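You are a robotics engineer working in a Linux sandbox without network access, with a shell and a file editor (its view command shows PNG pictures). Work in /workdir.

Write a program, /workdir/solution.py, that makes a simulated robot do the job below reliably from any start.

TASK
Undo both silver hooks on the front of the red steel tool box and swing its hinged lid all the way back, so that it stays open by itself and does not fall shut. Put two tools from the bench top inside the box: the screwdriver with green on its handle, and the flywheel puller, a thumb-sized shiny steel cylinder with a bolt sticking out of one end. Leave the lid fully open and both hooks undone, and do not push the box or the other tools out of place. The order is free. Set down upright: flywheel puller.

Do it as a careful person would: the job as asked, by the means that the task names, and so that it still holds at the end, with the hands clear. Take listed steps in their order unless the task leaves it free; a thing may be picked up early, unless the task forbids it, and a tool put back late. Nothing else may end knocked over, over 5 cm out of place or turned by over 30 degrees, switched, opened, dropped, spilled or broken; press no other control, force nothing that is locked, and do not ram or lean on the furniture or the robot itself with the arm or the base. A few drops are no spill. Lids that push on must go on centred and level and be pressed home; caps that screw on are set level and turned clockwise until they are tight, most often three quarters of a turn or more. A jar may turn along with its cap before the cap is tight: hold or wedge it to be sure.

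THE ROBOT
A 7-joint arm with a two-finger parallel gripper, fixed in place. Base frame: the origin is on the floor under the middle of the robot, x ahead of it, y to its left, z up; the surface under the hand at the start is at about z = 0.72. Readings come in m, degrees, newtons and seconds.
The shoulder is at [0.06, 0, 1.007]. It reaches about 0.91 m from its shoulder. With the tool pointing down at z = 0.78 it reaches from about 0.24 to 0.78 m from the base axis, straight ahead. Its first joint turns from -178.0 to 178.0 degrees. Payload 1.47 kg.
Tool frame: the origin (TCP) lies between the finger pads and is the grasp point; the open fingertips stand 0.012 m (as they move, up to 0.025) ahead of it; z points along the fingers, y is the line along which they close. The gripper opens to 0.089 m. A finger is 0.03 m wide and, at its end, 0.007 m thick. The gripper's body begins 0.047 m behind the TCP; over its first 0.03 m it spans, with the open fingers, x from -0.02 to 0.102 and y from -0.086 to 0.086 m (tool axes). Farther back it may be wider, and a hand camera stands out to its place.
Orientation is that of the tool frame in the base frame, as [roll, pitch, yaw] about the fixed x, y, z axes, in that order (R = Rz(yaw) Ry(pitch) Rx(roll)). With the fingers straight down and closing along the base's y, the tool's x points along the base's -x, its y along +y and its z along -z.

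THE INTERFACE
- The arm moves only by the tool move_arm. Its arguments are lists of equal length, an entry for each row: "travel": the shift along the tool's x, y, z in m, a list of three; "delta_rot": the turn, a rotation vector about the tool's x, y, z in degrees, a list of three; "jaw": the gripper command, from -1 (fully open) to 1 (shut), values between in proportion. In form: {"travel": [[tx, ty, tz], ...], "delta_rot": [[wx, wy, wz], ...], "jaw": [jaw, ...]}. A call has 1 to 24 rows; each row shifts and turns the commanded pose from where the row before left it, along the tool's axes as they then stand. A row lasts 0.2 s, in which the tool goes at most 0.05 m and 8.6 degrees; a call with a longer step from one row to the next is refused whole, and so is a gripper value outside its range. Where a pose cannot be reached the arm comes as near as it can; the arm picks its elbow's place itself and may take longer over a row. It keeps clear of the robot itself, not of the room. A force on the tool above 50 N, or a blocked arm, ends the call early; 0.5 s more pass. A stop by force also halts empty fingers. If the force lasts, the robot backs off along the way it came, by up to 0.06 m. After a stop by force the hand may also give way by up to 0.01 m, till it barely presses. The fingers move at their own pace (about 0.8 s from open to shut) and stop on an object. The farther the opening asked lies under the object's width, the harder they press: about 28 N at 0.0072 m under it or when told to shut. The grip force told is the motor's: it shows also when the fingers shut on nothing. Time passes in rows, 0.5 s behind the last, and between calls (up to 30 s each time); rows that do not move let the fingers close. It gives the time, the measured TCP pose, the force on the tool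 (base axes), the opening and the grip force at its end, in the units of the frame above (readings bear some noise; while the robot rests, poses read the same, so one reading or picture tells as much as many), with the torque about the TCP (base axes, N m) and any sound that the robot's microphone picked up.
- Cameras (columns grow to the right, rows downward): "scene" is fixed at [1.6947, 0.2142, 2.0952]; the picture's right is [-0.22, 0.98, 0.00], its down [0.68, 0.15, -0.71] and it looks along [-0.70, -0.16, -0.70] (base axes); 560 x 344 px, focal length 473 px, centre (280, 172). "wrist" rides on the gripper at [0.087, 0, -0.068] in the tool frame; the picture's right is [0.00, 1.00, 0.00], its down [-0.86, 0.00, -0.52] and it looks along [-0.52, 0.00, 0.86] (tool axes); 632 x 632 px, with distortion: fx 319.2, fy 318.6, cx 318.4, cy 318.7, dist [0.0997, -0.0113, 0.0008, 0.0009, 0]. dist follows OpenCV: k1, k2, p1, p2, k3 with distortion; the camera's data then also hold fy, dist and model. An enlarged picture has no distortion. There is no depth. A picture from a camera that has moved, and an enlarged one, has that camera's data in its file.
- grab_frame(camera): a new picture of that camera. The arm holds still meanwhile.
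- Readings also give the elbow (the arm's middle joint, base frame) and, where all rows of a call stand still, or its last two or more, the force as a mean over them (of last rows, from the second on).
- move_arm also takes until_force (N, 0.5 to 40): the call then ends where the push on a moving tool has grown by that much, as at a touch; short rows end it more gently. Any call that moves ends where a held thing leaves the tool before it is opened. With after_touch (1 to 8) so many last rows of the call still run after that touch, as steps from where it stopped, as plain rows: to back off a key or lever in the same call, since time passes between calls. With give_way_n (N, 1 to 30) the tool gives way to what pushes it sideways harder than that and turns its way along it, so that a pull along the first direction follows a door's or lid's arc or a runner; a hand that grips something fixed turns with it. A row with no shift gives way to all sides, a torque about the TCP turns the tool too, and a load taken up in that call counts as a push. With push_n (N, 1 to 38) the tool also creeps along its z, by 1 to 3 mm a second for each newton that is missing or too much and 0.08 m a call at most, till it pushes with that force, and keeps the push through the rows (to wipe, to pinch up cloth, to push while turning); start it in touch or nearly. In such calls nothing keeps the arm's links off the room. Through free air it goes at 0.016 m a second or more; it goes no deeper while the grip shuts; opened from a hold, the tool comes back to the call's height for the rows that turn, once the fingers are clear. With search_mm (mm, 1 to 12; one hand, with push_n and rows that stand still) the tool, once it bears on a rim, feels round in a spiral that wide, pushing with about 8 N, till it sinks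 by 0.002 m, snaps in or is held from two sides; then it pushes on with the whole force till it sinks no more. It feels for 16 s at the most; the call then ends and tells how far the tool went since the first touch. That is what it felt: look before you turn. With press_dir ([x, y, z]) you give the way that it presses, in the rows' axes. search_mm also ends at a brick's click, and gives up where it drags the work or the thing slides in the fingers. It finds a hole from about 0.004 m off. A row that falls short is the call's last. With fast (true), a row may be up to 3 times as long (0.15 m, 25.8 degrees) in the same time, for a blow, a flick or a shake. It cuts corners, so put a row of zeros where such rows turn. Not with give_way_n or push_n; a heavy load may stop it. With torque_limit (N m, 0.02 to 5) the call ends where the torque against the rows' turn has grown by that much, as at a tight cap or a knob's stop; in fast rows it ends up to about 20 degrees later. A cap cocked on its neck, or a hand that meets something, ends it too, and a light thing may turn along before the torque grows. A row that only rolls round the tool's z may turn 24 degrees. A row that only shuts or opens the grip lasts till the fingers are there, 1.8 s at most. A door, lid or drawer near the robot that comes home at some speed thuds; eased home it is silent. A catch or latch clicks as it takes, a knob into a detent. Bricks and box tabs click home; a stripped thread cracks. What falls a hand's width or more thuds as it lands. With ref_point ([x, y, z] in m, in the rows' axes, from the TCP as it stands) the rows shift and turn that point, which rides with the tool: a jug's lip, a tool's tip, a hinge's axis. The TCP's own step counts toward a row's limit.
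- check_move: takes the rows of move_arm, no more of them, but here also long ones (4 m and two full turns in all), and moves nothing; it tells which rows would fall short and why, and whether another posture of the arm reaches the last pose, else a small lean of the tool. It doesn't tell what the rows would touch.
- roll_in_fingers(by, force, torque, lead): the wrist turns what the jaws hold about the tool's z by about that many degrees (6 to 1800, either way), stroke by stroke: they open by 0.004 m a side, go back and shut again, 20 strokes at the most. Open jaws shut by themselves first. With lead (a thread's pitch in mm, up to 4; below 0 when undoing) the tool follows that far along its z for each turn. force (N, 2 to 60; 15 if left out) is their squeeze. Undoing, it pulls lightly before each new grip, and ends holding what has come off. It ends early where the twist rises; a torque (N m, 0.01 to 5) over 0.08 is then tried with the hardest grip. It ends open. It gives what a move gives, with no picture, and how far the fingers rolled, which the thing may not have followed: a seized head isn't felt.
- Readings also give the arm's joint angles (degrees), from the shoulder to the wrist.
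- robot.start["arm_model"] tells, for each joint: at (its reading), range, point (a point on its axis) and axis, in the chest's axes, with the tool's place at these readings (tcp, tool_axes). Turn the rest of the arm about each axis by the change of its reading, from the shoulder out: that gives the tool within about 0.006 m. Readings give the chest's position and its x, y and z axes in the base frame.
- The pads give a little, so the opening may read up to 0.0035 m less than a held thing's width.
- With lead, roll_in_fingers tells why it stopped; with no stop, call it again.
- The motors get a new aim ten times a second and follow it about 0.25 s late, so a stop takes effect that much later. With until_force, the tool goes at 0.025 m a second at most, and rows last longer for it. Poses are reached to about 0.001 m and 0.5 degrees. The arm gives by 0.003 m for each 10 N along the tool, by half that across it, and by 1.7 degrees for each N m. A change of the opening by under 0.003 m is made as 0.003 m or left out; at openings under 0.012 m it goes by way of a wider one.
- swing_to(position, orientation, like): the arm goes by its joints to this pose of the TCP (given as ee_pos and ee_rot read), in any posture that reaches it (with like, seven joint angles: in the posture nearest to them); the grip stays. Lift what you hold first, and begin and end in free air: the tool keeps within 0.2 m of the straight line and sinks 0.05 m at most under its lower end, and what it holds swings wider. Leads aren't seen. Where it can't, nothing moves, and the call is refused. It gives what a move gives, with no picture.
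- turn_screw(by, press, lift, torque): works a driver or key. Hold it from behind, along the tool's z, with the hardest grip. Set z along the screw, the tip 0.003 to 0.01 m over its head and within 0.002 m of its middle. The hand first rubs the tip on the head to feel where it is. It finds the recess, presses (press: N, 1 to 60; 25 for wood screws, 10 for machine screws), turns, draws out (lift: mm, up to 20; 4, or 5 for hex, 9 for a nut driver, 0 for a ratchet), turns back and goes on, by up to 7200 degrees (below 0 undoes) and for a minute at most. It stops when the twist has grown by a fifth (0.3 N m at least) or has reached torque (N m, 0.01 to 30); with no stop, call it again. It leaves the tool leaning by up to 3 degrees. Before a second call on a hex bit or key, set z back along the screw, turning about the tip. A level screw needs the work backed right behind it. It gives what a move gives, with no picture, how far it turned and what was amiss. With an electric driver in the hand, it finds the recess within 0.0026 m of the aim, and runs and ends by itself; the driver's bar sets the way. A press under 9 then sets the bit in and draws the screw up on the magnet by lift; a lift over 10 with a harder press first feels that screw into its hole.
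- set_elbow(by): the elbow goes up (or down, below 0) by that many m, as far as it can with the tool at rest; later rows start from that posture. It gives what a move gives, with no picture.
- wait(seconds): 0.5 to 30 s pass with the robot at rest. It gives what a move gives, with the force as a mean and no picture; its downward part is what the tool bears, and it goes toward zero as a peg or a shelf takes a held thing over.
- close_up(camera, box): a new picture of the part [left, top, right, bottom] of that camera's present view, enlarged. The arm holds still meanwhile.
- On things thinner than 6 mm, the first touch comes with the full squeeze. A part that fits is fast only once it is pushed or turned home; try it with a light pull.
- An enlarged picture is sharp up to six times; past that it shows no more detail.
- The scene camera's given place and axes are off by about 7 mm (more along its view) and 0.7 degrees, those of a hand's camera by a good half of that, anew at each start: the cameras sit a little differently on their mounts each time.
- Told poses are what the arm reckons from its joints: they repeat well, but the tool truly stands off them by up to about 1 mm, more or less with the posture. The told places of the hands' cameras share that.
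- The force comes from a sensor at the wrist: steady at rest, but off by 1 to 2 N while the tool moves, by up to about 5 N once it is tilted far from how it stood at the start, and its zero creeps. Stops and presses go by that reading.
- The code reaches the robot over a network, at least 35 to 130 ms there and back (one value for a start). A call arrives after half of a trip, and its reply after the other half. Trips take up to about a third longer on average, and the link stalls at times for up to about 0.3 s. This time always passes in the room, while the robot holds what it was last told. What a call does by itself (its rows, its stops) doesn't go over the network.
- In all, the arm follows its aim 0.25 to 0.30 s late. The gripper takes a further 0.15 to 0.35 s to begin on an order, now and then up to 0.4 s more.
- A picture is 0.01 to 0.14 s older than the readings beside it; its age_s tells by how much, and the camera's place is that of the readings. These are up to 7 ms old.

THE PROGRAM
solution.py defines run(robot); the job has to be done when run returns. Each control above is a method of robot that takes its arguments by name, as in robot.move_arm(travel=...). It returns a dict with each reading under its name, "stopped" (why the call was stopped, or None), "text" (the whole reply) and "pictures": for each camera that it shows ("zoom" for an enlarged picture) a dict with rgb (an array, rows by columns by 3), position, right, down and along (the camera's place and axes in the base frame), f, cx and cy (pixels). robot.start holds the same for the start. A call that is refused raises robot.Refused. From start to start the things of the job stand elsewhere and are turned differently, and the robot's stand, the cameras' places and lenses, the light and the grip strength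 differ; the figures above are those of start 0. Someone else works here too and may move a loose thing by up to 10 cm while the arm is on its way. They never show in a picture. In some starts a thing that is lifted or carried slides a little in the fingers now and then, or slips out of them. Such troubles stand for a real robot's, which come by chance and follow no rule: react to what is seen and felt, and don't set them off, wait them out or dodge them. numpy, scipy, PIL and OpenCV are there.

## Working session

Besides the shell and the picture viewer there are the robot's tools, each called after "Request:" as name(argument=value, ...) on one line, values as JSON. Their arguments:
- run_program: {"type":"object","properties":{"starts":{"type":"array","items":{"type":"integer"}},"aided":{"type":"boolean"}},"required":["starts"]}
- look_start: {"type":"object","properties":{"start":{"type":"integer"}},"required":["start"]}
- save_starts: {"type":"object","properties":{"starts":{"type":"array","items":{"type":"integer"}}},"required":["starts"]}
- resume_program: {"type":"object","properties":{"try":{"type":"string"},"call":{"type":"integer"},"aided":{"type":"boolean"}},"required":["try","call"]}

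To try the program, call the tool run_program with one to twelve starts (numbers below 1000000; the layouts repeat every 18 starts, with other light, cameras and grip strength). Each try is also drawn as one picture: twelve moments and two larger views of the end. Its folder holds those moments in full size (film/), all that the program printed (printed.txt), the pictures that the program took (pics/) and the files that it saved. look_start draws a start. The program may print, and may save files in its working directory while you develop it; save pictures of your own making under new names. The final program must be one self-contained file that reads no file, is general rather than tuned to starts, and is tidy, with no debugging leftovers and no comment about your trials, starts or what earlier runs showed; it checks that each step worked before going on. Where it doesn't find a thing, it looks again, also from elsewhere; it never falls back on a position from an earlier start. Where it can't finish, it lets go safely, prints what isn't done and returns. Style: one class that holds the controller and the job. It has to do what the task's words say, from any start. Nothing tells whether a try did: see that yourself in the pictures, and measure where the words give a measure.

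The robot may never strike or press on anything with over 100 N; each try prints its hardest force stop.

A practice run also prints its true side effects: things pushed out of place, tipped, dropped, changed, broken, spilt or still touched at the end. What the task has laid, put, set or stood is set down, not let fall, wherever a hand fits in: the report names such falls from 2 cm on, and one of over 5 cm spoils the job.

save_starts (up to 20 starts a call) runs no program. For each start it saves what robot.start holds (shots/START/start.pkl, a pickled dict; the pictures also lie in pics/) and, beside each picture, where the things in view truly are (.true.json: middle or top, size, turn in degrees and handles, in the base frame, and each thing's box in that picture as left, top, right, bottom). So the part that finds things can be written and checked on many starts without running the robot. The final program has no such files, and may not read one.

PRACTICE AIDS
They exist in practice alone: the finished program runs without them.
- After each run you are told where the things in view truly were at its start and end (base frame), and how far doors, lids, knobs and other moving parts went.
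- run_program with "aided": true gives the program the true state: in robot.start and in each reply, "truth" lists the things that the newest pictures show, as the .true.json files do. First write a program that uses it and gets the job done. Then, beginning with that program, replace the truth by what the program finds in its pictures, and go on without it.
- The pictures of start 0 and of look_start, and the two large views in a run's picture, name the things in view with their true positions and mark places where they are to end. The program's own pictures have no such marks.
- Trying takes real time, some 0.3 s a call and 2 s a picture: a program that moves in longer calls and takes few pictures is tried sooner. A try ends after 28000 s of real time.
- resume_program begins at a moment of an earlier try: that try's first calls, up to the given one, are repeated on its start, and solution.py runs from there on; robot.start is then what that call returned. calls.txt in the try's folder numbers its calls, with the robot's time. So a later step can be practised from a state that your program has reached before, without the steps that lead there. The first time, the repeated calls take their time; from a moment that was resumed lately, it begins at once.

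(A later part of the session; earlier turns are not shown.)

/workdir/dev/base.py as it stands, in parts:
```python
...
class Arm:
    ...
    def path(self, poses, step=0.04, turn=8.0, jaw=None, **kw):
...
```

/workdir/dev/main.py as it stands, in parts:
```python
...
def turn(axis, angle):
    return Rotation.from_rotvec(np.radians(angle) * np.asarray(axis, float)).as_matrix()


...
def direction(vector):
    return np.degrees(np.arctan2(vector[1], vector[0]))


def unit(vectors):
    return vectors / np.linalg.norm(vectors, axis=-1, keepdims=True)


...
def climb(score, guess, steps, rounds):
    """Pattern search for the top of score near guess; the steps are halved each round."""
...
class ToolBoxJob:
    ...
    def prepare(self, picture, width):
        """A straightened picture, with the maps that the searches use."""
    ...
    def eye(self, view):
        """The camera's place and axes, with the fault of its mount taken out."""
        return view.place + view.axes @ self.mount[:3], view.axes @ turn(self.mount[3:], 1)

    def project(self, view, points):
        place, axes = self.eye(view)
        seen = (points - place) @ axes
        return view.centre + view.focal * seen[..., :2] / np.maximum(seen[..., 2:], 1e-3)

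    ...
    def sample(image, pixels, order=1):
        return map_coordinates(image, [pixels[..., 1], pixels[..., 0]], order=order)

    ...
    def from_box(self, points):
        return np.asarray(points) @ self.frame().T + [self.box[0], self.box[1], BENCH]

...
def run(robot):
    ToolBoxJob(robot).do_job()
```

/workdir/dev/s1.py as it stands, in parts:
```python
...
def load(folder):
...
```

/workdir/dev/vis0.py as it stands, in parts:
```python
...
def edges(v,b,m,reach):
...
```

```bash
cd /workdir && cat dev/dbg.py dev/e7.py dev/ed.py dev/summ.py dev/show.py dev/lg.py; ls runs; ls dev
```

```text
# ---- development logging
import pickle, inspect
np.set_printoptions(precision=4, suppress=True, linewidth=250)
def _log(*a):
    with open('log.txt','a') as f: print(*a,file=f)
def _who():
    return '<'.join(f.function for f in inspect.stack()[2:7] if f.function not in ('w','run','<module>','_run_code','go_through','<genexpr>'))
def _wrap(name,show):
    f=getattr(ToolBoxJob,name)
    def w(self,*a,**k):
        r=f(self,*a,**k); _log(name,show(self,r,a)); return r
    setattr(ToolBoxJob,name,w)
def _st(s,r,a):
    o=s.state; t=''
    for x in o.get('truth',[]):
        if x['name'] in ('flywheel puller','flat screwdriver'):
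            p,R=s.measured(); c=R.T@(np.array(x['centre'])-p)
            if np.linalg.norm(c)<.08: t+=' INHAND %s yaw %s tilt %s'%((c*1e3).round(),x['yaw'],x['tilt'])
    return 't%.0f %s p%s h%.0f q%s f%s w%s %s %s%s [%s]'%(o['time'],r,np.array(o['ee_pos']).round(3),direction(s.axes[:,0]),np.round(o['joint angles']).astype(int).tolist(),o['ft_force'],o['width'],o.get('sound') or '',(o['stopped'] or '')[:110],t,_who())
for n in ('follow','grip','swing'): _wrap(n,_st)
for n in ('see_screwdriver','see_puller'): _wrap(n,lambda s,r,a:'span %s '%a[2]+' '.join('%s ax%s s%.2f;'%(t.place,t.axis.round(2),t.score) for t in r[:3])+' [%s]'%_who())
_wrap('hook_angle',lambda s,r,a:r)
_wrap('fit_box',lambda s,r,a:'%s %s'%(s.box,(s.mount*[1e3,1e3,1e3,1,1,1]).round(1)))
_prep=ToolBoxJob.prepare; _n=[0]
def _prepare(self,pic,width):
    _n[0]+=1; pickle.dump(dict(pic={**pic,'rgb':cv2.imencode('.png',pic['rgb'])[1]},width=width,truth=getattr(self,'_truth',None) or self.state.get('truth',[]),box=self.box,mount=self.mount,cast=self.cast,who=_who(),tag=getattr(self,'_tag','')),open('v%02d_%d.pkl'%(_n[0],_n[0]),'wb'))
    _log('VIEW',_n[0],*[(x['name'][:4],x['centre'],x['yaw'],x['tilt']) for x in self.state.get('truth',[]) if x['name'] in ('flywheel puller','flat screwdriver')])
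    return _prep(self,pic,width)
ToolBoxJob.prepare=_prepare


# ---- aided: lay the puller about, take pictures, stand it up again
def _tp(self):
    T={t['name']:t for t in self._truth}
    if 'flywheel puller' in T:
        t=T['flywheel puller']; c=np.array(t['centre'])
        if t['tilt']<10: a=Z
        elif 'puller bolt' in T: a=unit(np.array(T['puller bolt']['centre'])-c)
        else: return None
        return c-0.0203*a,a
def _see(self,views,around,span):
    r=_tp(self)
    if r is None: return []
    foot,a=r
    if a[2]<.9: a=unit(a*[1,1,0])
    return [SimpleNamespace(name='puller',score=1,place=foot+PULLER_GRIP*a,axis=a,widths=(.024,.033),ends=foot[None])]
class Spy:
    def __init__(s,r): s.r=r; s.job=None
    def __getattr__(s,n):
        f=getattr(s.r,n)
        if n not in ('grab_frame','close_up'): return f
        def w(**k):
            o=f(**k)
            if n=='grab_frame': s.job._truth=o.get('truth',[])
            return o
        return w
def run(robot):
    spy=Spy(robot); j=spy.job=ToolBoxJob(spy); j._truth=[]
    rng=np.random.default_rng(int(abs(robot.start['pictures']['wrist']['rgb'].sum()))%100000)
    j.find_box(); see=partial(_see,j)
    look=ToolBoxJob.look; st=dict(at=None)
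    def look2(at=None,span=.15):
        v=look(j); who=_who()
        if st['at'] is not None and ('examine' in who or 'still_there' in who):
            r=_tp(j)
            if r: look(j,r[0]+.03*r[1]+rng.uniform(-1,1,3)*[.01,.01,0],.14 if 'examine' in who else .05)
        return v
    j.look=look2; st['at']=1
    j.last_seen['puller']=SimpleNamespace(place=j.from_box([.125,-.365,.028]),axis=Z)
    j.pick('screwdriver',j.see_screwdriver) if False else None
    for k in range(3):
        j.pick('puller',see)
        spot=j.from_box([.125,-.365,0])+turn(Z,rng.uniform(-100,130))@X*rng.uniform(.0,.07)
        h=rng.choice([60,100,140,-150]); axes=down(h,rng.choice([-28,35]) if k<2 else 0)
        if np.linalg.norm(spot-j.drawn_in(spot))>0: spot=j.drawn_in(spot+.01*X)-.02*X
        j.travel(j.load_place(spot+.075*Z,axes),axes); j.feel(-.06*Z,3,.006); j.grip(.06); j.load=None; j.go(j.place-.08*axes[:,2])
        j.last_seen['puller']=SimpleNamespace(place=spot,axis=Z)
        for offset,heading in SURVEY[:3]:
            j.travel(*j.box_pose(offset+[.36],heading)); j._tag='survey'; look(j); look(j,j.from_box([.1,-.38,0]),.22); j._tag=''
        print(k,_tp(j))
s=open('/workdir/dev/main.py').read()
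def rep(a,b):
    global s
    assert s.count(a)==1,(s.count(a),a)
    s=s.replace(a,b)
def between(a,b,new):
    global s
    i=s.index(a); k=s.index(b,i) if b else len(s)
    s=s[:i]+new+s[k:]
def save():
    import ast; ast.parse(s); open('/workdir/dev/main.py','w').write(s)
import sys,glob,re
for d in sorted(glob.glob('runs/'+sys.argv[1]+'*_start*')):
    s=int(d.split('start')[1]); L=open(d+'/log.txt').read().splitlines(); out=[]
    for key in ('see_screwdriver','see_puller'):
        for l in L:
            if l.startswith(key):
                sc=re.findall(r's0\.(\d\d);',l); w=re.search(r'\[([a-z_]+)[<\]][^\[]*$',l)
                out.append((w.group(1)[:1] if w else '?')+('/'.join(sc[:2]) or '-'))
        out.append('|')
    ev=[l[:12]+re.sub(r'.* w0\.\d* ','',l)[:70] for l in L if re.search(r'w0\.\d+ \S',l) or (' False ' in l and not ('changed by as much' in l and re.search('feel<(swing_hook|set_down)',l)) and l.startswith(('follow','swing')))]
    print(s,'L%d'%(s%18),'v%d'%sum(l.startswith('VIEW') for l in L),' '.join(out),ev,open(d+'/printed.txt').read().strip()[-200:])
import sys,pickle,glob,subprocess,cv2
from PIL import Image
fs=[]
for a in sys.argv[2:]:
    run,ns=a.split(':'); d=glob.glob('runs/'+run+'*')[0] if not run.isdigit() else sorted(glob.glob('runs/*_start'+run))[-1]
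    for n in ns.split(','):
        rgb=pickle.load(open(f'{d}/v{int(n):02d}_{n}.pkl','rb'))['pic']['rgb']
        if rgb.ndim<3: rgb=cv2.imdecode(rgb,1)
        f=f'/tmp/v/{d.split("/")[1][4:]}_{n}.png'; Image.fromarray(rgb).save(f); fs.append(f)
subprocess.run(['python3','dev/mont.py','/tmp/m.png',sys.argv[1]]+fs)
im=Image.open('/tmp/m.png'); k=min(1,1400/im.width); im.resize((int(im.width*k),int(im.height*k))).save('/tmp/m.png')
import sys,re,glob
d=sorted(glob.glob('runs/'+sys.argv[1]+'*' if '_' in sys.argv[1] else 'runs/*_start'+sys.argv[1]))[-1]
pat=sys.argv[2] if len(sys.argv)>2 else '.'
t0,t1=(int(sys.argv[3]),int(sys.argv[4])) if len(sys.argv)>4 else (0,1e9); t=0
for l in open(d+'/log.txt'):
    m=re.match(r'\w+ t(\d+)',l); t=int(m.group(1)) if m else t
    if t0<=t<=t1 and re.search(pat,l):
        l=re.sub(r'stopped in row \d+: the force on the tool changed by as much as was asked[^\[I]*','TOUCH ',l.strip())
        l=re.sub(r' +',' ',l).replace(', ',',').replace('0.','.').replace('True ','').replace('follow','F')
        print(l[:175])
002_start1
003_start4
004_start3
005_start4
006_start12
006_start4
006_start6
007_start0
007_start1
007_start10
007_start11
007_start12
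007_start13
007_start2
007_start3
007_start5
007_start7
007_start8
007_start9
008_start5
009_start20
009_start26
010_start101
010_start202
010_start303
010_start404
010_start505
010_start606
010_start707
010_start808
011_start1000
011_start1001
011_start1002
011_start1003
011_start606
011_start707
012_start5
013_start12
013_start5
base.py
dbg.py
dump.py
e1.py
e2.py
e3.py
e4.py
e5.py
e6.py
e7.py
ed.py
kin.py
lg.py
main.py
main_v1.py
mont.py
off.py
s1.py
s2.py
show.py
summ.py
t1.py
t10.py
t2.py
t3.py
t4.py
t5.py
t6.py
t7.py
t8.py
t9.py
vis0.py
```

```bash
cd /workdir && cat > dev/ds.py <<'EOF'
import pickle,glob,cv2,numpy as np,importlib.util,sys,re
from types import SimpleNamespace
def mod(path='/workdir/dev/main.py'):
    sp=importlib.util.spec_from_file_location('m',path); m=importlib.util.module_from_spec(sp); sp.loader.exec_module(m); return m
def recs(folder):
    fs=sorted(glob.glob(f'/workdir/runs/{folder}/v*_*.pkl'),key=lambda f:int(f.split('_')[-1][:-4]))
    for f in fs:
        r=pickle.load(open(f,'rb')); r['n']=int(f.split('_')[-1][:-4])
        if r['pic']['rgb'].ndim<3: r['pic']['rgb']=cv2.imdecode(r['pic']['rgb'],1)
        yield r
def tp(r):
    T={t['name']:t for t in r['truth']}
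    if 'flywheel puller' in T:
        t=T['flywheel puller']; c=np.array(t['centre'])
        if t['tilt']<10: a=np.array([0,0,1.])
        elif 'puller bolt' in T: a=np.array(T['puller bolt']['centre'])-c; a/=np.linalg.norm(a)
        else: return None
        return c-0.0203*a,a
def job(m,r):
    j=m.ToolBoxJob.__new__(m.ToolBoxJob); j.mount=r['mount']; j.box=r['box']; j.cast=r['cast']; j.inside={}; return j
if __name__=='__main__':
    for f in sys.argv[1:]:
        for r in recs(f):
            t=tp(r)
            print(f,r['n'],r['pic']['rgb'].shape[:2],'f%.0f'%r['pic']['f'],r['tag'],r['who'][:32],t and (t[0].round(3).tolist(),t[1].round(2).tolist()))
EOF
python3 dev/ds.py 012_start5 013_start5 013_start12 | awk '{print}' | cut -c1-150 | head -130
```

```text
012_start5 1 (632, 632) f319  look<find_box ([0.675, -0.155, 0.72], [0.0, 0.0, 1.0])
012_start5 2 (632, 632) f319  look<find_box ([0.675, -0.155, 0.72], [0.0, 0.0, 1.0])
012_start5 3 (632, 632) f319  look<find_box ([0.675, -0.155, 0.72], [0.0, 0.0, 1.0])
012_start5 4 (632, 632) f319  look<find_box ([0.675, -0.155, 0.72], [0.0, 0.0, 1.0])
012_start5 5 (632, 632) f319  look<find_box ([0.675, -0.155, 0.72], [0.0, 0.0, 1.0])
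012_start5 6 (632, 632) f319  look<look2<examine<find<pick ([0.675, -0.155, 0.72], [0.0, 0.0, 1.0])
012_start5 7 (632, 632) f660  look<look2<examine<find<pick ([0.675, -0.155, 0.72], [0.0, 0.0, 1.0])
012_start5 8 (632, 632) f319  look<look2<examine<find<pick ([0.675, -0.155, 0.72], [0.0, 0.0, 1.0])
012_start5 9 (632, 632) f663  look<look2<examine<find<pick ([0.675, -0.155, 0.72], [0.0, 0.0, 1.0])
012_start5 10 (632, 632) f319  look<look2<still_there<take<pick ([0.675, -0.155, 0.72], [0.0, 0.0, 1.0])
012_start5 11 (632, 632) f1172  look<look2<still_there<take<pick ([0.675, -0.155, 0.72], [0.0, 0.0, 1.0])
012_start5 12 (632, 632) f319  look<look2<still_there<take<pick ([0.675, -0.155, 0.72], [0.0, 0.0, 1.0])
012_start5 13 (632, 632) f750  look<look2<still_there<take<pick ([0.675, -0.155, 0.72], [0.0, 0.0, 1.0])
012_start5 14 (632, 632) f319 survey look<_run_module_as_main ([0.689, -0.087, 0.734], [-0.16, 0.99, 0.0])
012_start5 15 (632, 632) f614 survey look<_run_module_as_main ([0.689, -0.087, 0.734], [-0.16, 0.99, 0.0])
012_start5 16 (632, 632) f319 survey look<_run_module_as_main ([0.689, -0.087, 0.734], [-0.16, 0.99, 0.0])
012_start5 17 (632, 632) f687 survey look<_run_module_as_main ([0.689, -0.087, 0.734], [-0.16, 0.99, 0.0])
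012_start5 18 (632, 632) f319 survey look<_run_module_as_main ([0.689, -0.087, 0.734], [-0.16, 0.99, 0.0])
012_start5 19 (632, 632) f640 survey look<_run_module_as_main ([0.689, -0.087, 0.734], [-0.16, 0.99, 0.0])
012_start5 20 (632, 632) f319  look<look2<examine<find<pick ([0.689, -0.087, 0.734], [-0.16, 0.99, 0.0])
012_start5 21 (632, 632) f645  look<look2<examine<find<pick ([0.689, -0.087, 0.734], [-0.16, 0.99, 0.0])
012_start5 22 (632, 632) f319  look<look2<examine<find<pick ([0.689, -0.087, 0.734], [-0.16, 0.99, 0.0])
012_start5 23 (632, 632) f636  look<look2<examine<find<pick ([0.689, -0.087, 0.734], [-0.16, 0.99, 0.0])
012_start5 24 (632, 632) f319  look<look2<examine<find<pick ([0.689, -0.087, 0.734], [-0.16, 0.99, 0.0])
012_start5 25 (632, 632) f702  look<look2<examine<find<pick ([0.689, -0.087, 0.734], [-0.16, 0.99, 0.0])
012_start5 26 (632, 632) f319  look<look2<examine<find<pick ([0.689, -0.087, 0.734], [-0.16, 0.99, 0.0])
012_start5 27 (632, 632) f700  look<look2<examine<find<pick ([0.689, -0.087, 0.734], [-0.16, 0.99, 0.0])
012_start5 28 (632, 632) f319  look<look2<still_there<take<pick ([0.689, -0.087, 0.734], [-0.16, 0.99, 0.0])
012_start5 29 (632, 632) f1169  look<look2<still_there<take<pick ([0.689, -0.087, 0.734], [-0.16, 0.99, 0.0])
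012_start5 30 (632, 632) f319  look<look2<examine<find<pick ([0.689, -0.087, 0.734], [-0.16, 0.99, 0.0])
012_start5 31 (632, 632) f685  look<look2<examine<find<pick ([0.689, -0.087, 0.734], [-0.16, 0.99, 0.0])
012_start5 32 (632, 632) f319  look<look2<examine<find<pick ([0.689, -0.087, 0.734], [-0.16, 0.99, 0.0])
012_start5 33 (632, 632) f700  look<look2<examine<find<pick ([0.689, -0.087, 0.734], [-0.16, 0.99, 0.0])
012_start5 34 (632, 632) f319  look<look2<still_there<take<pick ([0.689, -0.087, 0.734], [-0.16, 0.99, 0.0])
012_start5 35 (632, 632) f1202  look<look2<still_there<take<pick ([0.689, -0.087, 0.734], [-0.16, 0.99, 0.0])
012_start5 36 (632, 632) f319  look<look2<examine<find<pick ([0.689, -0.087, 0.734], [-0.16, 0.99, 0.0])
012_start5 37 (632, 632) f698  look<look2<examine<find<pick ([0.689, -0.087, 0.734], [-0.16, 0.99, 0.0])
012_start5 38 (632, 632) f319  look<look2<examine<find<pick ([0.689, -0.087, 0.734], [-0.16, 0.99, 0.0])
012_start5 39 (632, 632) f689  look<look2<examine<find<pick ([0.689, -0.087, 0.734], [-0.16, 0.99, 0.0])
012_start5 40 (632, 632) f319  look<look2<still_there<take<pick ([0.689, -0.087, 0.734], [-0.16, 0.99, 0.0])
012_start5 41 (632, 632) f1190  look<look2<still_there<take<pick ([0.689, -0.087, 0.734], [-0.16, 0.99, 0.0])
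012_start5 42 (632, 632) f319  look<look2<examine<find<pick ([0.689, -0.087, 0.734], [-0.16, 0.99, 0.0])
012_start5 43 (632, 632) f694  look<look2<examine<find<pick ([0.689, -0.087, 0.734], [-0.16, 0.99, 0.0])
012_start5 44 (632, 632) f319  look<look2<examine<find<pick ([0.689, -0.087, 0.734], [-0.16, 0.99, 0.0])
012_start5 45 (632, 632) f698  look<look2<examine<find<pick ([0.689, -0.087, 0.734], [-0.16, 0.99, 0.0])
012_start5 46 (632, 632) f319  look<look2<still_there<take<pick ([0.689, -0.087, 0.734], [-0.16, 0.99, 0.0])
012_start5 47 (632, 632) f1150  look<look2<still_there<take<pick ([0.689, -0.087, 0.734], [-0.16, 0.99, 0.0])
012_start5 48 (632, 632) f319  look<look2<examine<find<pick ([0.689, -0.087, 0.734], [-0.16, 0.99, 0.0])
012_start5 49 (632, 632) f683  look<look2<examine<find<pick ([0.689, -0.087, 0.734], [-0.16, 0.99, 0.0])
012_start5 50 (632, 632) f319  look<look2<examine<find<pick ([0.689, -0.087, 0.734], [-0.16, 0.99, 0.0])
012_start5 51 (632, 632) f693  look<look2<examine<find<pick ([0.689, -0.087, 0.734], [-0.16, 0.99, 0.0])
012_start5 52 (632, 632) f319  look<look2<still_there<take<pick ([0.689, -0.087, 0.734], [-0.16, 0.99, 0.0])
012_start5 53 (632, 632) f1175  look<look2<still_there<take<pick ([0.689, -0.087, 0.734], [-0.16, 0.99, 0.0])
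012_start5 54 (632, 632) f319  look<look2<examine<find<pick ([0.689, -0.087, 0.734], [-0.16, 0.99, 0.0])
012_start5 55 (632, 632) f708  look<look2<examine<find<pick ([0.689, -0.087, 0.734], [-0.16, 0.99, 0.0])
012_start5 56 (632, 632) f319  look<look2<examine<find<pick ([0.689, -0.087, 0.734], [-0.16, 0.99, 0.0])
012_start5 57 (632, 632) f704  look<look2<examine<find<pick ([0.689, -0.087, 0.734], [-0.16, 0.99, 0.0])
012_start5 58 (632, 632) f319  look<look2<still_there<take<pick ([0.689, -0.087, 0.734], [-0.16, 0.99, 0.0])
012_start5 59 (632, 632) f1161  look<look2<still_there<take<pick ([0.689, -0.087, 0.734], [-0.16, 0.99, 0.0])
012_start5 60 (632, 632) f319  look<look2<examine<find<pick ([0.689, -0.087, 0.734], [-0.16, 0.99, 0.0])
012_start5 61 (632, 632) f702  look<look2<examine<find<pick ([0.689, -0.087, 0.734], [-0.16, 0.99, 0.0])
012_start5 62 (632, 632) f319  look<look2<examine<find<pick ([0.689, -0.087, 0.734], [-0.16, 0.99, 0.0])
012_start5 63 (632, 632) f698  look<look2<examine<find<pick ([0.689, -0.087, 0.734], [-0.16, 0.99, 0.0])
012_start5 64 (632, 632) f319  look<look2<still_there<take<pick ([0.689, -0.087, 0.734], [-0.16, 0.99, 0.0])
012_start5 65 (632, 632) f1195  look<look2<still_there<take<pick ([0.689, -0.087, 0.734], [-0.16, 0.99, 0.0])
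012_start5 66 (632, 632) f319  look<look2<examine<find<pick ([0.689, -0.087, 0.734], [-0.16, 0.99, 0.0])
012_start5 67 (632, 632) f691  look<look2<examine<find<pick ([0.689, -0.087, 0.734], [-0.16, 0.99, 0.0])
012_start5 68 (632, 632) f319  look<look2<examine<find<pick ([0.689, -0.087, 0.734], [-0.16, 0.99, 0.0])
012_start5 69 (632, 632) f706  look<look2<examine<find<pick ([0.689, -0.087, 0.734], [-0.16, 0.99, 0.0])
012_start5 70 (632, 632) f319  look<look2<still_there<take<pick ([0.689, -0.087, 0.734], [-0.16, 0.99, 0.0])
012_start5 71 (632, 632) f1167  look<look2<still_there<take<pick ([0.689, -0.087, 0.734], [-0.16, 0.99, 0.0])
012_start5 72 (632, 632) f319  look<look2<examine<find<pick ([0.689, -0.087, 0.734], [-0.16, 0.99, 0.0])
012_start5 73 (632, 632) f698  look<look2<examine<find<pick ([0.689, -0.087, 0.734], [-0.16, 0.99, 0.0])
012_start5 74 (632, 632) f319  look<look2<examine<find<pick ([0.689, -0.087, 0.734], [-0.16, 0.99, 0.0])
012_start5 75 (632, 632) f706  look<look2<examine<find<pick ([0.689, -0.087, 0.734], [-0.16, 0.99, 0.0])
012_start5 76 (632, 632) f319  look<look2<still_there<take<pick ([0.689, -0.087, 0.734], [-0.16, 0.99, 0.0])
012_start5 77 (632, 632) f1175  look<look2<still_there<take<pick ([0.689, -0.087, 0.734], [-0.16, 0.99, 0.0])
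012_start5 78 (632, 632) f319  look<look2<examine<find<pick ([0.689, -0.087, 0.734], [-0.16, 0.99, 0.0])
012_start5 79 (632, 632) f700  look<look2<examine<find<pick ([0.689, -0.087, 0.734], [-0.16, 0.99, 0.0])
012_start5 80 (632, 632) f319  look<look2<examine<find<pick ([0.689, -0.087, 0.734], [-0.16, 0.99, 0.0])
012_start5 81 (632, 632) f691  look<look2<examine<find<pick ([0.689, -0.087, 0.734], [-0.16, 0.99, 0.0])
012_start5 82 (632, 632) f319  look<look2<still_there<take<pick ([0.689, -0.087, 0.734], [-0.16, 0.99, 0.0])
012_start5 83 (632, 632) f1142  look<look2<still_there<take<pick ([0.689, -0.087, 0.734], [-0.16, 0.99, 0.0])
013_start5 1 (632, 632) f319  look<find_box ([0.675, -0.155, 0.72], [0.0, 0.0, 1.0])
013_start5 2 (632, 632) f319  look<find_box ([0.675, -0.155, 0.72], [0.0, 0.0, 1.0])
013_start5 3 (632, 632) f319  look<find_box ([0.675, -0.155, 0.72], [0.0, 0.0, 1.0])
013_start5 4 (632, 632) f319  look<find_box ([0.675, -0.155, 0.72], [0.0, 0.0, 1.0])
013_start5 5 (632, 632) f319  look<find_box ([0.675, -0.155, 0.72], [0.0, 0.0, 1.0])
013_start5 6 (632, 632) f319  look<look2<examine<find<pick ([0.675, -0.155, 0.72], [0.0, 0.0, 1.0])
013_start5 7 (632, 632) f660  look<look2<examine<find<pick ([0.675, -0.155, 0.72], [0.0, 0.0, 1.0])
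013_start5 8 (632, 632) f319  look<look2<examine<find<pick ([0.675, -0.155, 0.72], [0.0, 0.0, 1.0])
013_start5 9 (632, 632) f661  look<look2<examine<find<pick ([0.675, -0.155, 0.72], [0.0, 0.0, 1.0])
013_start5 10 (632, 632) f319  look<look2<still_there<take<pick ([0.675, -0.155, 0.72], [0.0, 0.0, 1.0])
013_start5 11 (632, 632) f1172  look<look2<still_there<take<pick ([0.675, -0.155, 0.72], [0.0, 0.0, 1.0])
013_start5 12 (632, 632) f319  look<look2<still_there<take<pick ([0.675, -0.155, 0.72], [0.0, 0.0, 1.0])
013_start5 13 (632, 632) f749  look<look2<still_there<take<pick ([0.675, -0.155, 0.72], [0.0, 0.0, 1.0])
013_start5 14 (632, 632) f319 survey look<_run_module_as_main None
013_start5 15 (632, 632) f611 survey look<_run_module_as_main None
013_start5 16 (632, 632) f319 survey look<_run_module_as_main ([0.711, -0.083, 0.734], [-0.21, 0.98, 0.0])
013_start5 17 (632, 632) f687 survey look<_run_module_as_main ([0.711, -0.083, 0.734], [-0.21, 0.98, 0.0])
013_start5 18 (632, 632) f319 survey look<_run_module_as_main ([0.711, -0.083, 0.734], [-0.21, 0.98, 0.0])
013_start5 19 (632, 632) f642 survey look<_run_module_as_main ([0.711, -0.083, 0.734], [-0.21, 0.98, 0.0])
013_start5 20 (632, 632) f319  look<look2<examine<find<pick ([0.711, -0.083, 0.734], [-0.21, 0.98, 0.0])
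013_start5 21 (632, 632) f633  look<look2<examine<find<pick ([0.711, -0.083, 0.734], [-0.21, 0.98, 0.0])
013_start5 22 (632, 632) f319  look<look2<examine<find<pick ([0.711, -0.083, 0.734], [-0.21, 0.98, 0.0])
013_start5 23 (632, 632) f647  look<look2<examine<find<pick ([0.711, -0.083, 0.734], [-0.21, 0.98, 0.0])
013_start5 24 (632, 632) f319  look<look2<examine<find<pick ([0.711, -0.083, 0.734], [-0.21, 0.98, 0.0])
013_start5 25 (632, 632) f702  look<look2<examine<find<pick ([0.711, -0.083, 0.734], [-0.21, 0.98, 0.0])
013_start5 26 (632, 632) f319  look<look2<examine<find<pick ([0.711, -0.083, 0.734], [-0.21, 0.98, 0.0])
013_start5 27 (632, 632) f700  look<look2<examine<find<pick ([0.711, -0.083, 0.734], [-0.21, 0.98, 0.0])
013_start5 28 (632, 632) f319  look<look2<still_there<take<pick ([0.711, -0.083, 0.734], [-0.21, 0.98, 0.0])
013_start5 29 (632, 632) f1169  look<look2<still_there<take<pick ([0.711, -0.083, 0.734], [-0.21, 0.98, 0.0])
013_start5 30 (632, 632) f319  look<look2<still_there<take<pick ([0.711, -0.083, 0.734], [-0.21, 0.98, 0.0])
013_start5 31 (632, 632) f744  look<look2<still_there<take<pick ([0.711, -0.083, 0.734], [-0.21, 0.98, 0.0])
013_start5 32 (632, 632) f319  look<look2<bare_spot<clear_away< ([0.429, -0.365, 1.062], [0.03, -1.0, 0.0])
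013_start5 33 (632, 632) f319  look<look2<examine<find<pick ([0.495, -0.444, 0.734], [-0.98, -0.21, 0.0])
013_start5 34 (632, 632) f694  look<look2<examine<find<pick ([0.495, -0.444, 0.734], [-0.98, -0.21, 0.0])
013_start5 35 (632, 632) f319  look<look2<examine<find<pick ([0.495, -0.444, 0.734], [-0.98, -0.21, 0.0])
013_start5 36 (632, 632) f694  look<look2<examine<find<pick ([0.495, -0.444, 0.734], [-0.98, -0.21, 0.0])
013_start5 37 (632, 632) f319  look<look2<still_there<take<pick ([0.495, -0.444, 0.734], [-0.98, -0.21, 0.0])
013_start5 38 (632, 632) f1210  look<look2<still_there<take<pick ([0.495, -0.444, 0.734], [-0.98, -0.21, 0.0])
013_start5 39 (632, 632) f319  look<look2<still_there<take<pick ([0.495, -0.444, 0.734], [-0.98, -0.21, 0.0])
013_start5 40 (632, 632) f805  look<look2<still_there<take<pick ([0.495, -0.444, 0.734], [-0.98, -0.21, 0.0])
013_start5 41 (632, 632) f319  look<look2<examine<find<pick ([0.469, -0.451, 0.72], [0.0, 0.0, 1.0])
013_start5 42 (632, 632) f654  look<look2<examine<find<pick ([0.469, -0.451, 0.72], [0.0, 0.0, 1.0])
013_start5 43 (632, 632) f319  look<look2<examine<find<pick ([0.469, -0.451, 0.72], [0.0, 0.0, 1.0])
013_start5 44 (632, 632) f672  look<look2<examine<find<pick ([0.469, -0.451, 0.72], [0.0, 0.0, 1.0])
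013_start5 45 (632, 632) f319  look<look2<still_there<take<pick ([0.469, -0.451, 0.72], [0.0, 0.0, 1.0])
013_start5 46 (632, 632) f1128  look<look2<still_there<take<pick ([0.469, -0.451, 0.72], [0.0, 0.0, 1.0])
013_start5 47 (632, 632) f319  look<look2<still_there<take<pick ([0.469, -0.451, 0.72], [0.0, 0.0, 1.0])
```

```bash
cd /workdir && cat > dev/crop.py <<'EOF'
import sys; sys.path.insert(0,'/workdir/dev')
from ds import *
m=mod(); tiles=[]
for a in sys.argv[2:]:
    f,ns=a.split(':'); ns=[int(n) for n in ns.split(',')]
    for r in recs(f):
        if r['n'] not in ns: continue
        j=job(m,r); v=j.prepare(r['pic'],r['width']); foot,a=tp(r)
        c=foot+0.034*a; px=j.project(v,c); h=v.focal*0.055/np.linalg.norm(c-v.place)
        M=np.array([[h/160,0,px[0]-h],[0,h/160,px[1]-h]])
        rgb=r['pic']['rgb']
        if 'dist' in r['pic']: rgb=np.dstack([v.grey]*3)
        tiles.append(cv2.warpAffine(rgb,M,(320,320),flags=cv2.WARP_INVERSE_MAP|cv2.INTER_CUBIC))
n=int(sys.argv[1]); tiles+=[tiles[0]*0]*(-len(tiles)%n)
cv2.imwrite('/tmp/m.png',np.vstack([np.hstack(tiles[i:i+n]) for i in range(0,len(tiles),n)])[...,::-1])
EOF
python3 dev/crop.py 4 013_start5:7,11,17,21,23,29,34,38 013_start12:7,11,27,29
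```

```text
(no output)
```

View /tmp/m.png

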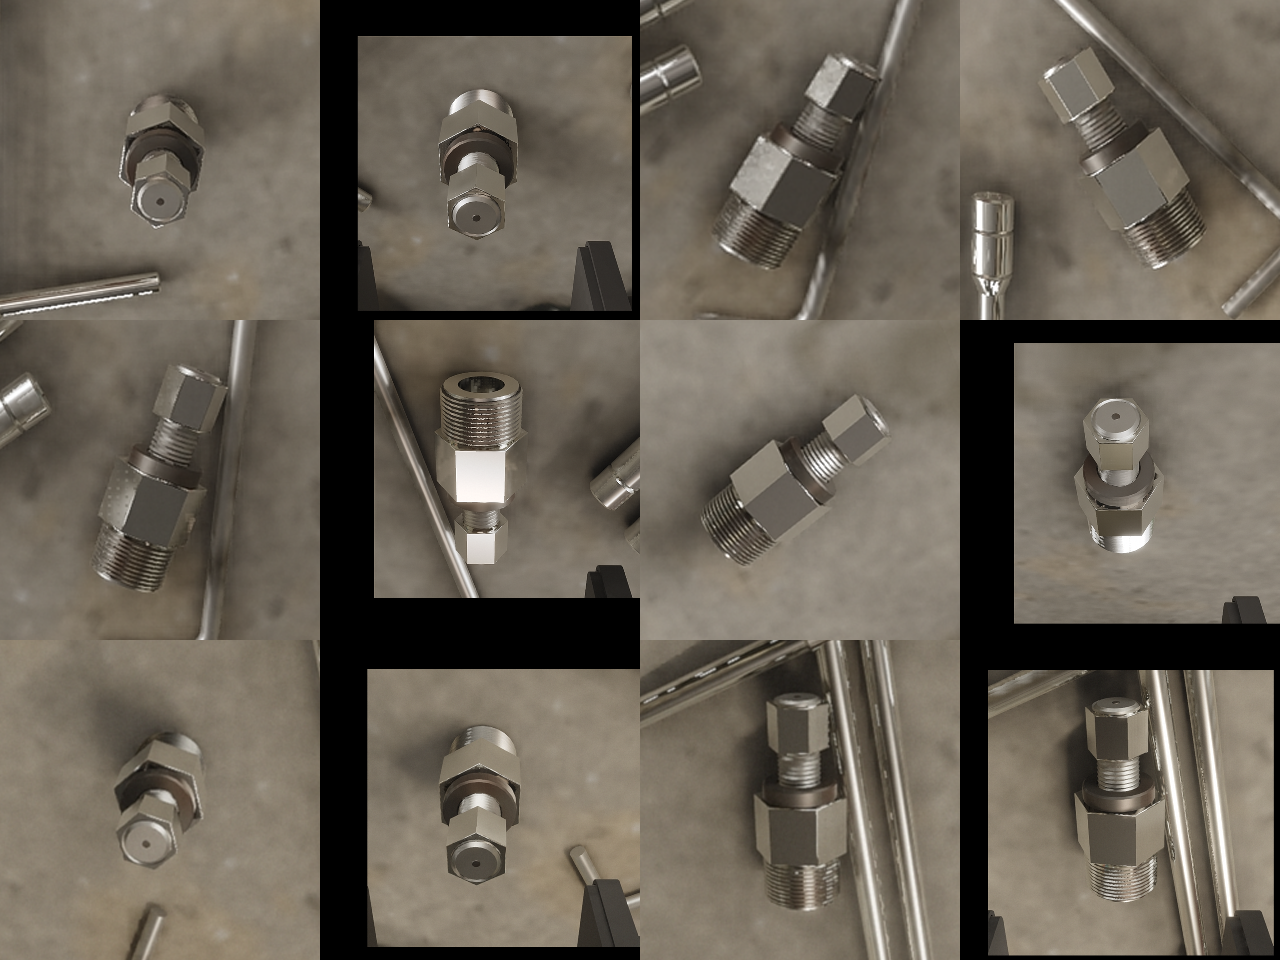

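```bash
cd /workdir && cat > dev/p1.py <<'EOF'
import sys; sys.path.insert(0,'/workdir/dev')
from ds import *
m=mod(); X,Y,Z=np.eye(3); unit=m.unit; turn=m.turn
from scipy.spatial.transform import Rotation
# parts: from, to, radius (across flats for hexagons), hexagon, rings
PARTS=[(0.0,0.018,0.013,False),(0.018,0.037,0.0135,True),(0.037,0.041,0.012,False),(0.041,0.053,0.0065,False),(0.053,0.0665,0.0085,True),(0.0665,0.0685,0.0075,False)]
def wire(parts,eye,rings=((0.0005,0.005,0.010,0.015),(0.018,0.037),(0.041,),(0.045,0.049),(0.053,0.0665),(0.0685,)),ds=0.004):
    pts,tan=[],[]
    for (a,b,r,hexa),rg in zip(parts,rings):
        if hexa:
            cs=[r/np.cos(np.pi/6)*np.array([np.cos(t),np.sin(t),0]) for t in np.radians(np.arange(30,391,60))]
            for c,d in zip(cs,cs[1:]):
                for z in np.linspace(a+.002,b-.002,int((b-a)/ds)): pts.append(c+z*Z); tan.append(Z)
                for z in (a,b):
                    for f in (.2,.5,.8): pts.append(c+(d-c)*f+z*Z); tan.append(unit(d-c))
        else:
            side=unit(np.cross(Z,eye))
            for z in np.linspace(a+.002,b-.002,int((b-a)/ds)):
                for s in (-1,1): pts.append(s*r*side+z*Z); tan.append(Z)
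            for z in rg:
                for t in np.linspace(0,2*np.pi,int(2*np.pi*r/ds),endpoint=False):
                    pts.append([r*np.cos(t),r*np.sin(t),z]); tan.append([-np.sin(t),np.cos(t),0])
    pts,tan=np.array(pts),np.array(tan)
    ray=pts[:,None]+np.arange(.002,.05,.002)[:,None]*eye
    rad=np.hypot(ray[...,0],ray[...,1]); hid=np.zeros(len(pts),bool)
    hx=np.abs(ray[...,:2]@np.array([[1,.5,-.5],[0,.866,.866]])).max(-1)
    for a,b,r,hexa in parts: hid|=((ray[...,2]>a)&(ray[...,2]<b)&((hx if hexa else rad)<r-.0002)).any(1)
    return pts[~hid],tan[~hid]
def lying(yaw): return turn(Z,yaw)@turn(Y,90)
if __name__=='__main__':
    tiles=[]
    for a in sys.argv[2:]:
        f,ns=a.split(':'); ns=[int(n) for n in ns.split(',')]
        for r in recs(f):
            if r['n'] not in ns: continue
            j=job(m,r); v=j.prepare(r['pic'],r['width']); foot,a=tp(r)
            up=a[2]>.9
            def pose(x): return (np.array([x[0],x[1],.72]),turn(Z,x[2])) if up else (np.array([x[0],x[1],.7335]),lying(x[2]))
            def sc(x,ret=False):
                o,F=pose(x); p,t=wire(PARTS,F.T@unit(j.eye(v)[0]-o-F@[0,0,.034])); P=o+p@F.T
                px=j.project(v,P); run=(j.project(v,P+1e-3*t@F.T)-px)@[1,1j]
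                fit=-(j.sample(v.edges,px)*run.conj()**2).real/abs(run)**2
                return (px,fit) if ret else fit.mean()
            best=max((m.climb(sc,[foot[0],foot[1],y],[.001,.001,4],3) for y in ([0,20,40] if up else [m.direction(a)])),key=lambda b:b[1])
            print(f,r['n'],(best[0][:2]-foot[:2]).round(4)*1e3,round(best[0][2]-(0 if up else m.direction(a)),1),round(best[1],2))
            px,fit=sc(best[0],True)
            c=foot+0.034*a; pc=j.project(v,c); h=v.focal*0.045/np.linalg.norm(c-v.place)
            M=np.array([[h/220,0,pc[0]-h],[0,h/220,pc[1]-h]])
            im=cv2.warpAffine(r['pic']['rgb'],M,(440,440),flags=cv2.WARP_INVERSE_MAP|cv2.INTER_CUBIC)
            for q,s in zip(px,fit): cv2.circle(im,tuple(np.int32((q-pc+h)*220/h)),2,(0,255,0) if s>.25 else (255,0,0) if s<-.1 else (255,255,0),-1)
            tiles.append(im)
    n=int(sys.argv[1]); tiles+=[tiles[0]*0]*(-len(tiles)%n)
    cv2.imwrite('/tmp/m.png',np.vstack([np.hstack(tiles[i:i+n]) for i in range(0,len(tiles),n)])[...,::-1])
EOF
python3 dev/p1.py 3 013_start5:11,29,34,38 013_start12:7,29
```

```text
013_start5 11 [-1.   0.5] 30.0 0.36
013_start5 29 [ 0.  -1.5] 0.0 0.43
013_start5 34 [ 1.2 -0.8] 0.0 0.38
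013_start5 38 [ 0.7 -0.5] 0.0 0.37
013_start12 7 [ 0.  -0.2] 31.0 0.43
013_start12 29 [1.5 0.8] 0.0 0.28
```

View /tmp/m.png

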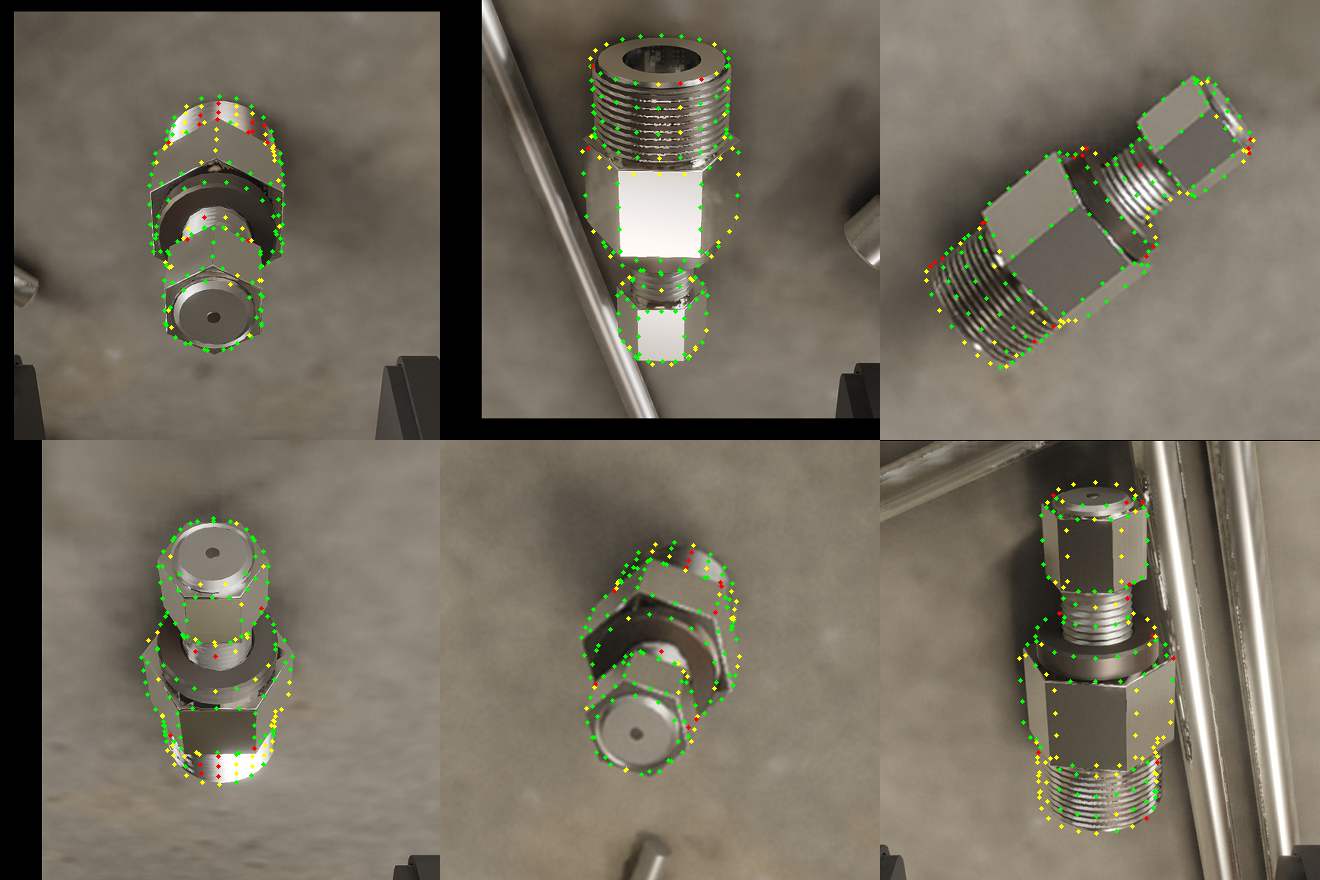

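```bash
cd /workdir && cat > dev/p2.py <<'EOF'
import sys,time; sys.path.insert(0,'/workdir/dev')
from ds import *
from p1 import *
from functools import lru_cache
from itertools import product
import os
MODE=os.environ.get('MODE','a'); SIG=float(os.environ.get('SIG',1.2)); EPS=float(os.environ.get('EPS',.02)); STEP=float(os.environ.get('STEP',.003))
def prep(j,r):
    v=j.prepare(r['pic'],r['width'])
    shade=np.log(cv2.GaussianBlur(v.grey.astype(np.float32),(0,0),.7)*3+60)
    sl=(cv2.Sobel(shade,-1,1,0)+1j*cv2.Sobel(shade,-1,0,1))/8
    B=lambda a,s: cv2.GaussianBlur(a.real,(0,0),s)+1j*cv2.GaussianBlur(a.imag,(0,0),s)
    def E(s):
        if MODE=='a': return (B(sl**2/(abs(sl)**2+EPS**2),s)*v.free).astype(np.complex64)
        return (B(sl**2,s)/(cv2.GaussianBlur(abs(sl)**2,(0,0),s)+EPS**2)*v.free).astype(np.complex64)
    v.edges=E(SIG); v.eye=j.eye(v)
    return v
@lru_cache(None)
def tmpl(key): 
    p,t=wire(PARTS,unit(np.array(key,float))); return p-[0,0,.028],t
def like(j,views,origins,F):
    tot=0;cnt=0; mid=origins.mean(0)
    for v in views:
        eye,ax=v.eye
        p,t=tmpl(tuple(np.rint(8*unit(eye-mid)@F)))
        p,t=p@F.T@ax,t@F.T@ax
        c=p+(mid-eye)@ax
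        run=(t[:,:2]-c[:,:2]*(t[:,2]/c[:,2])[:,None])@[1,1j]
        w=-(run.conj()/(abs(run)+1e-6))**2
        o=((origins-eye)@ax).astype(np.float32); p=p.astype(np.float32)
        k=v.focal/np.maximum(o[:,None,2]+p[:,2],1e-3)
        px=((o[:,None,0]+p[:,0])*k+np.float32(v.centre[0])); py=((o[:,None,1]+p[:,1])*k+np.float32(v.centre[1]))
        e=cv2.remap(v.edges.view(np.float32).reshape(632,632,2),px,py,cv2.INTER_LINEAR).view(np.complex64)[...,0]
        tot=tot+(e@w.astype(np.complex64)).real/len(w); cnt=cnt+(e!=0).mean(1)
    return tot/np.maximum(cnt,.8*len(views))
def frame(up,a): return turn(Z,a) if up else lying(a)
def search(j,views,around,span,level=.72,N=14):
    g=np.arange(-.024+STEP/2,.024,STEP); grid=np.array([(x,y,0) for x in g for y in g]); c=[]
    n=int(span/.048+.5)
    for x,y in product(np.arange(-n,n+1)*.048,repeat=2):
        if np.hypot(x,y)>span+.024: continue
        mid=np.array([around[0]+x,around[1]+y,level])
        busy=np.mean([abs(j.sample(v.edges,j.project(v,mid+.015*Z+grid*1.3))).mean() for v in views])
        if busy<.05: continue
        for up,a in [(1,a) for a in (0,20,40)]+[(0,a) for a in range(0,360,15)]:
            o=mid+grid+(.028 if up else .0135)*Z; s=like(j,views,o,frame(up,a)); c.append((s.max(),o[s.argmax()],up,a,busy))
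    c.sort(key=lambda c:-c[0]); out=[]
    for rank,(s0,o,up,a,busy) in enumerate(c[:N]):
        d=np.array([(x,y,0) for x in range(-3,4) for y in range(-3,4)])*.0006
        best=max(((s.max(),o+d[s.argmax()],b) for b in a+np.arange(-9,10,3) for s in [like(j,views,o+d,frame(up,b))]),key=lambda b:b[0])
        out.append((best[0],best[1],frame(up,best[2])[:,2],s0,rank,busy))
    return sorted(out,key=lambda o:-o[0])
def groups(folder,kinds):
    R=list(recs(folder)); last=None; seen=set()
    for zoom in (0,1):
        rs=[r for r in R if ('dist' not in r['pic'])==zoom]; i=0
        while i<len(rs):
            r=rs[i]; kind='survey' if r['tag']=='survey' else 'examine' if 'examine' in r['who'] else 'hover' if 'still_there' in r['who'] else None
            n={'survey':3,'examine':2}.get(kind,1); g=rs[i:i+n]; i+=n
            t=next((tp(x) for x in g if tp(x)),None)
            if kind and t and kind+str(zoom) in kinds:
                key=(kind,zoom,tuple((t[0]*150).round()),round(r['pic']['position'][2],1) if kind=='hover' else 0)
                if key not in seen: seen.add(key); yield kind+str(zoom),g,t
if __name__=='__main__':
    rng=np.random.default_rng(0); res={}
    for f in sys.argv[2:]:
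        for kind,g,(foot,a) in groups(f,sys.argv[1].split(',')):
            j=job(m,g[0]); views=[prep(j,r) for r in g]; place=foot+.028*a; t0=time.time()
            out=search(j,views,(place if kind[0]!='s' else j.from_box([0,-.35,0]))+rng.uniform(-.01,.01,3),{'s':.33,'e':.14,'h':.03}[kind[0]])
            ok=[o for o in out if np.linalg.norm(o[1]-place)<.004 and o[2]@a>.97]
            near=[o for o in out if np.linalg.norm(o[1]-place)<.03 and not(np.linalg.norm(o[1]-place)<.004 and o[2]@a>.97)]
            far=[o for o in out if np.linalg.norm(o[1]-place)>=.03]
            res.setdefault(kind,[]).append('%s%s/%s/%s'%('U' if a[2]>.9 else 'L',*['%.0f'%(100*l[0][0]) if l else '-' for l in (ok,near,far)])+('(r%d b%.0f)'%(ok[0][4],ok[0][5]*100) if ok else ''))
            res[kind+'t']=[round(time.time()-t0,1)]
    for k,v in res.items(): print(k,*v)
EOF
export OMP_NUM_THREADS=1 OPENBLAS_NUM_THREADS=1
(MODE=a python3 dev/p2.py examine0,examine1,hover0,hover1,survey0,survey1 012_start5 013_start5 013_start12 > /tmp/a.txt &
MODE=b python3 dev/p2.py examine0,examine1,hover0,hover1,survey0,survey1 012_start5 013_start5 013_start12 > /tmp/b.txt; wait); cat /tmp/a.txt; echo; cat /tmp/b.txt
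```

```text
examine0 U37/-/23(r1 b29) L-/17/21 U35/-/23(r0 b28) L-/-/22 L24/13/15(r0 b34) U40/-/14(r0 b30) L-/-/22 L-/-/15 U39/-/13(r0 b29) U42/nan/12(r0 b26) U32/-/22(r1 b31) L-/18/22 L-/-/27 L-/-/27 L-/-/26 L-/-/27 L-/26/26
examine0t 0.9
hover0 U40/21/25(r1 b26) U37/-/27(r1 b24) L36/22/20(r0 b37) U36/30/24(r1 b27) U37/-/24(r0 b27) L38/22/20(r0 b36) L45/31/22(r0 b29) L35/29/18(r0 b30) U38/28/11(r0 b23) U-/26/20 L-/-/15 L38/16/23(r0 b25) L36/30/16(r0 b33) U38/14/14(r0 b26) U16/17/10(r2 b15) U43/28/16(r0 b30) U41/13/19(r0 b27) U38/11/23(r0 b23) L28/27/37(r10 b41) L22/28/18(r2 b55) L-/27/28 L-/23/29 L28/23/30(r5 b38) L-/29/30
hover0t 0.1
survey0 L-/-/22 L-/-/23 L-/-/20 U-/-/22 L-/-/20
survey0t 6.2
examine1 U47/-/23(r1 b23) L-/-/20 U-/-/23 L-/-/21 L38/-/11(r0 b25) U45/10/12(r1 b22) L-/-/23 L36/17/13(r0 b25) U46/11/11(r0 b23) U48/8/10(r0 b21) U41/-/24(r1 b25) L-/25/22 L22/-/29(r13 b41) L-/-/30 L-/-/30 L-/-/31 L-/-/31
examine1t 1.0
hover1 U36/14/10(r2 b12) U39/14/17(r2 b19) L40/14/21(r7 b22) U30/13/10(r0 b11) U42/13/18(r0 b19) L41/22/22(r1 b26) L46/23/23(r0 b23) L36/22/14(r0 b16) U33/17/13(r0 b13) U38/15/13(r0 b15) L35/18/14(r0 b18) L38/20/17(r0 b18) L21/19/13(r1 b14) U36/9/14(r1 b12) U20/18/12(r2 b12) U37/11/13(r2 b14) U23/17/15(r1 b12) U39/-/21(r0 b14) L29/25/25(r8 b35) L31/20/20(r0 b27) L33/19/22(r0 b30) L26/26/27(r1 b26) L29/26/24(r0 b32) L22/23/24(r11 b25)
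hover1t 0.1
survey1 L-/-/21 L-/-/19 L-/-/18 U41/-/21(r0 b26) L-/-/19
survey1t 3.5

examine0 U47/-/26(r1 b40) L-/21/24 U44/-/26(r0 b37) L-/-/27 L32/16/21(r0 b42) U51/12/15(r0 b40) L-/-/25 L-/-/16 U49/12/18(r0 b38) U56/nan/17(r0 b34) U41/-/25(r1 b41) L-/22/25 L-/-/32 L24/-/32(r8 b56) L-/24/30 L-/-/30 L-/29/29
examine0t 0.9
hover0 U53/45/27(r1 b33) U50/17/34(r0 b31) L46/29/24(r0 b46) U50/44/26(r1 b36) U50/18/30(r1 b36) L49/29/26(r0 b46) L59/42/26(r0 b39) L50/40/24(r0 b40) U55/34/17(r1 b30) U56/29/31(r0 b29) L33/21/20(r8 b36) L52/20/26(r0 b34) L50/41/24(r0 b42) U53/42/21(r1 b36) U35/21/17(r2 b19) U57/21/23(r0 b40) U52/-/24(r0 b35) U52/12/30(r3 b29) L42/31/43(r5 b51) L33/29/21(r4 b67) L43/33/32(r1 b56) L-/30/34 L37/27/33(r1 b49) L33/35/35(r5 b48)
hover0t 0.1
survey0 L-/-/27 L-/-/28 L-/-/28 U-/-/25 L-/-/24
survey0t 6.5
examine1 U63/-/26(r1 b32) L-/27/23 U-/-/25 L-/-/24 L54/-/18(r0 b33) U64/14/13(r1 b31) L-/-/27 L53/25/18(r0 b33) U64/16/13(r0 b32) U65/11/13(r0 b28) U56/-/26(r0 b33) L-/29/25 L32/-/33(r8 b51) L40/-/33(r2 b38) L38/24/34(r2 b42) L-/-/34 L-/-/34
examine1t 1.0
hover1 U54/19/14(r1 b17) U58/19/27(r1 b26) L59/25/30(r2 b29) U45/19/14(r1 b16) U61/-/29(r0 b26) L59/27/32(r0 b35) L65/28/32(r0 b31) L55/30/21(r0 b22) U56/13/20(r1 b19) U56/23/30(r0 b22) L54/26/20(r0 b24) L57/28/24(r0 b25) L33/27/21(r0 b19) U54/15/22(r1 b16) U29/15/15(r2 b17) U55/13/21(r1 b20) U59/21/23(r0 b18) U56/15/29(r0 b18) L44/32/31(r1 b44) L44/26/30(r0 b35) L48/25/30(r0 b38) L38/32/35(r0 b35) L40/33/33(r0 b40) L30/30/29(r13 b32)
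hover1t 0.1
survey1 L35/-/24(r0 b37) L33/-/27(r1 b35) L33/-/24(r0 b44) U-/-/23 L-/-/26
survey1t 4.0/workdir/dev/main.py:78: RuntimeWarning: invalid value encountered in divide
  return vectors / np.linalg.norm(vectors, axis=-1, keepdims=True)
/workdir/dev/p2.py:29: RuntimeWarning: invalid value encountered in divide
  w=-(run.conj()/(abs(run)+1e-6))**2
/workdir/dev/main.py:78: RuntimeWarning: invalid value encountered in divide
  return vectors / np.linalg.norm(vectors, axis=-1, keepdims=True)
/workdir/dev/p2.py:29: RuntimeWarning: invalid value encountered in divide
  w=-(run.conj()/(abs(run)+1e-6))**2
```

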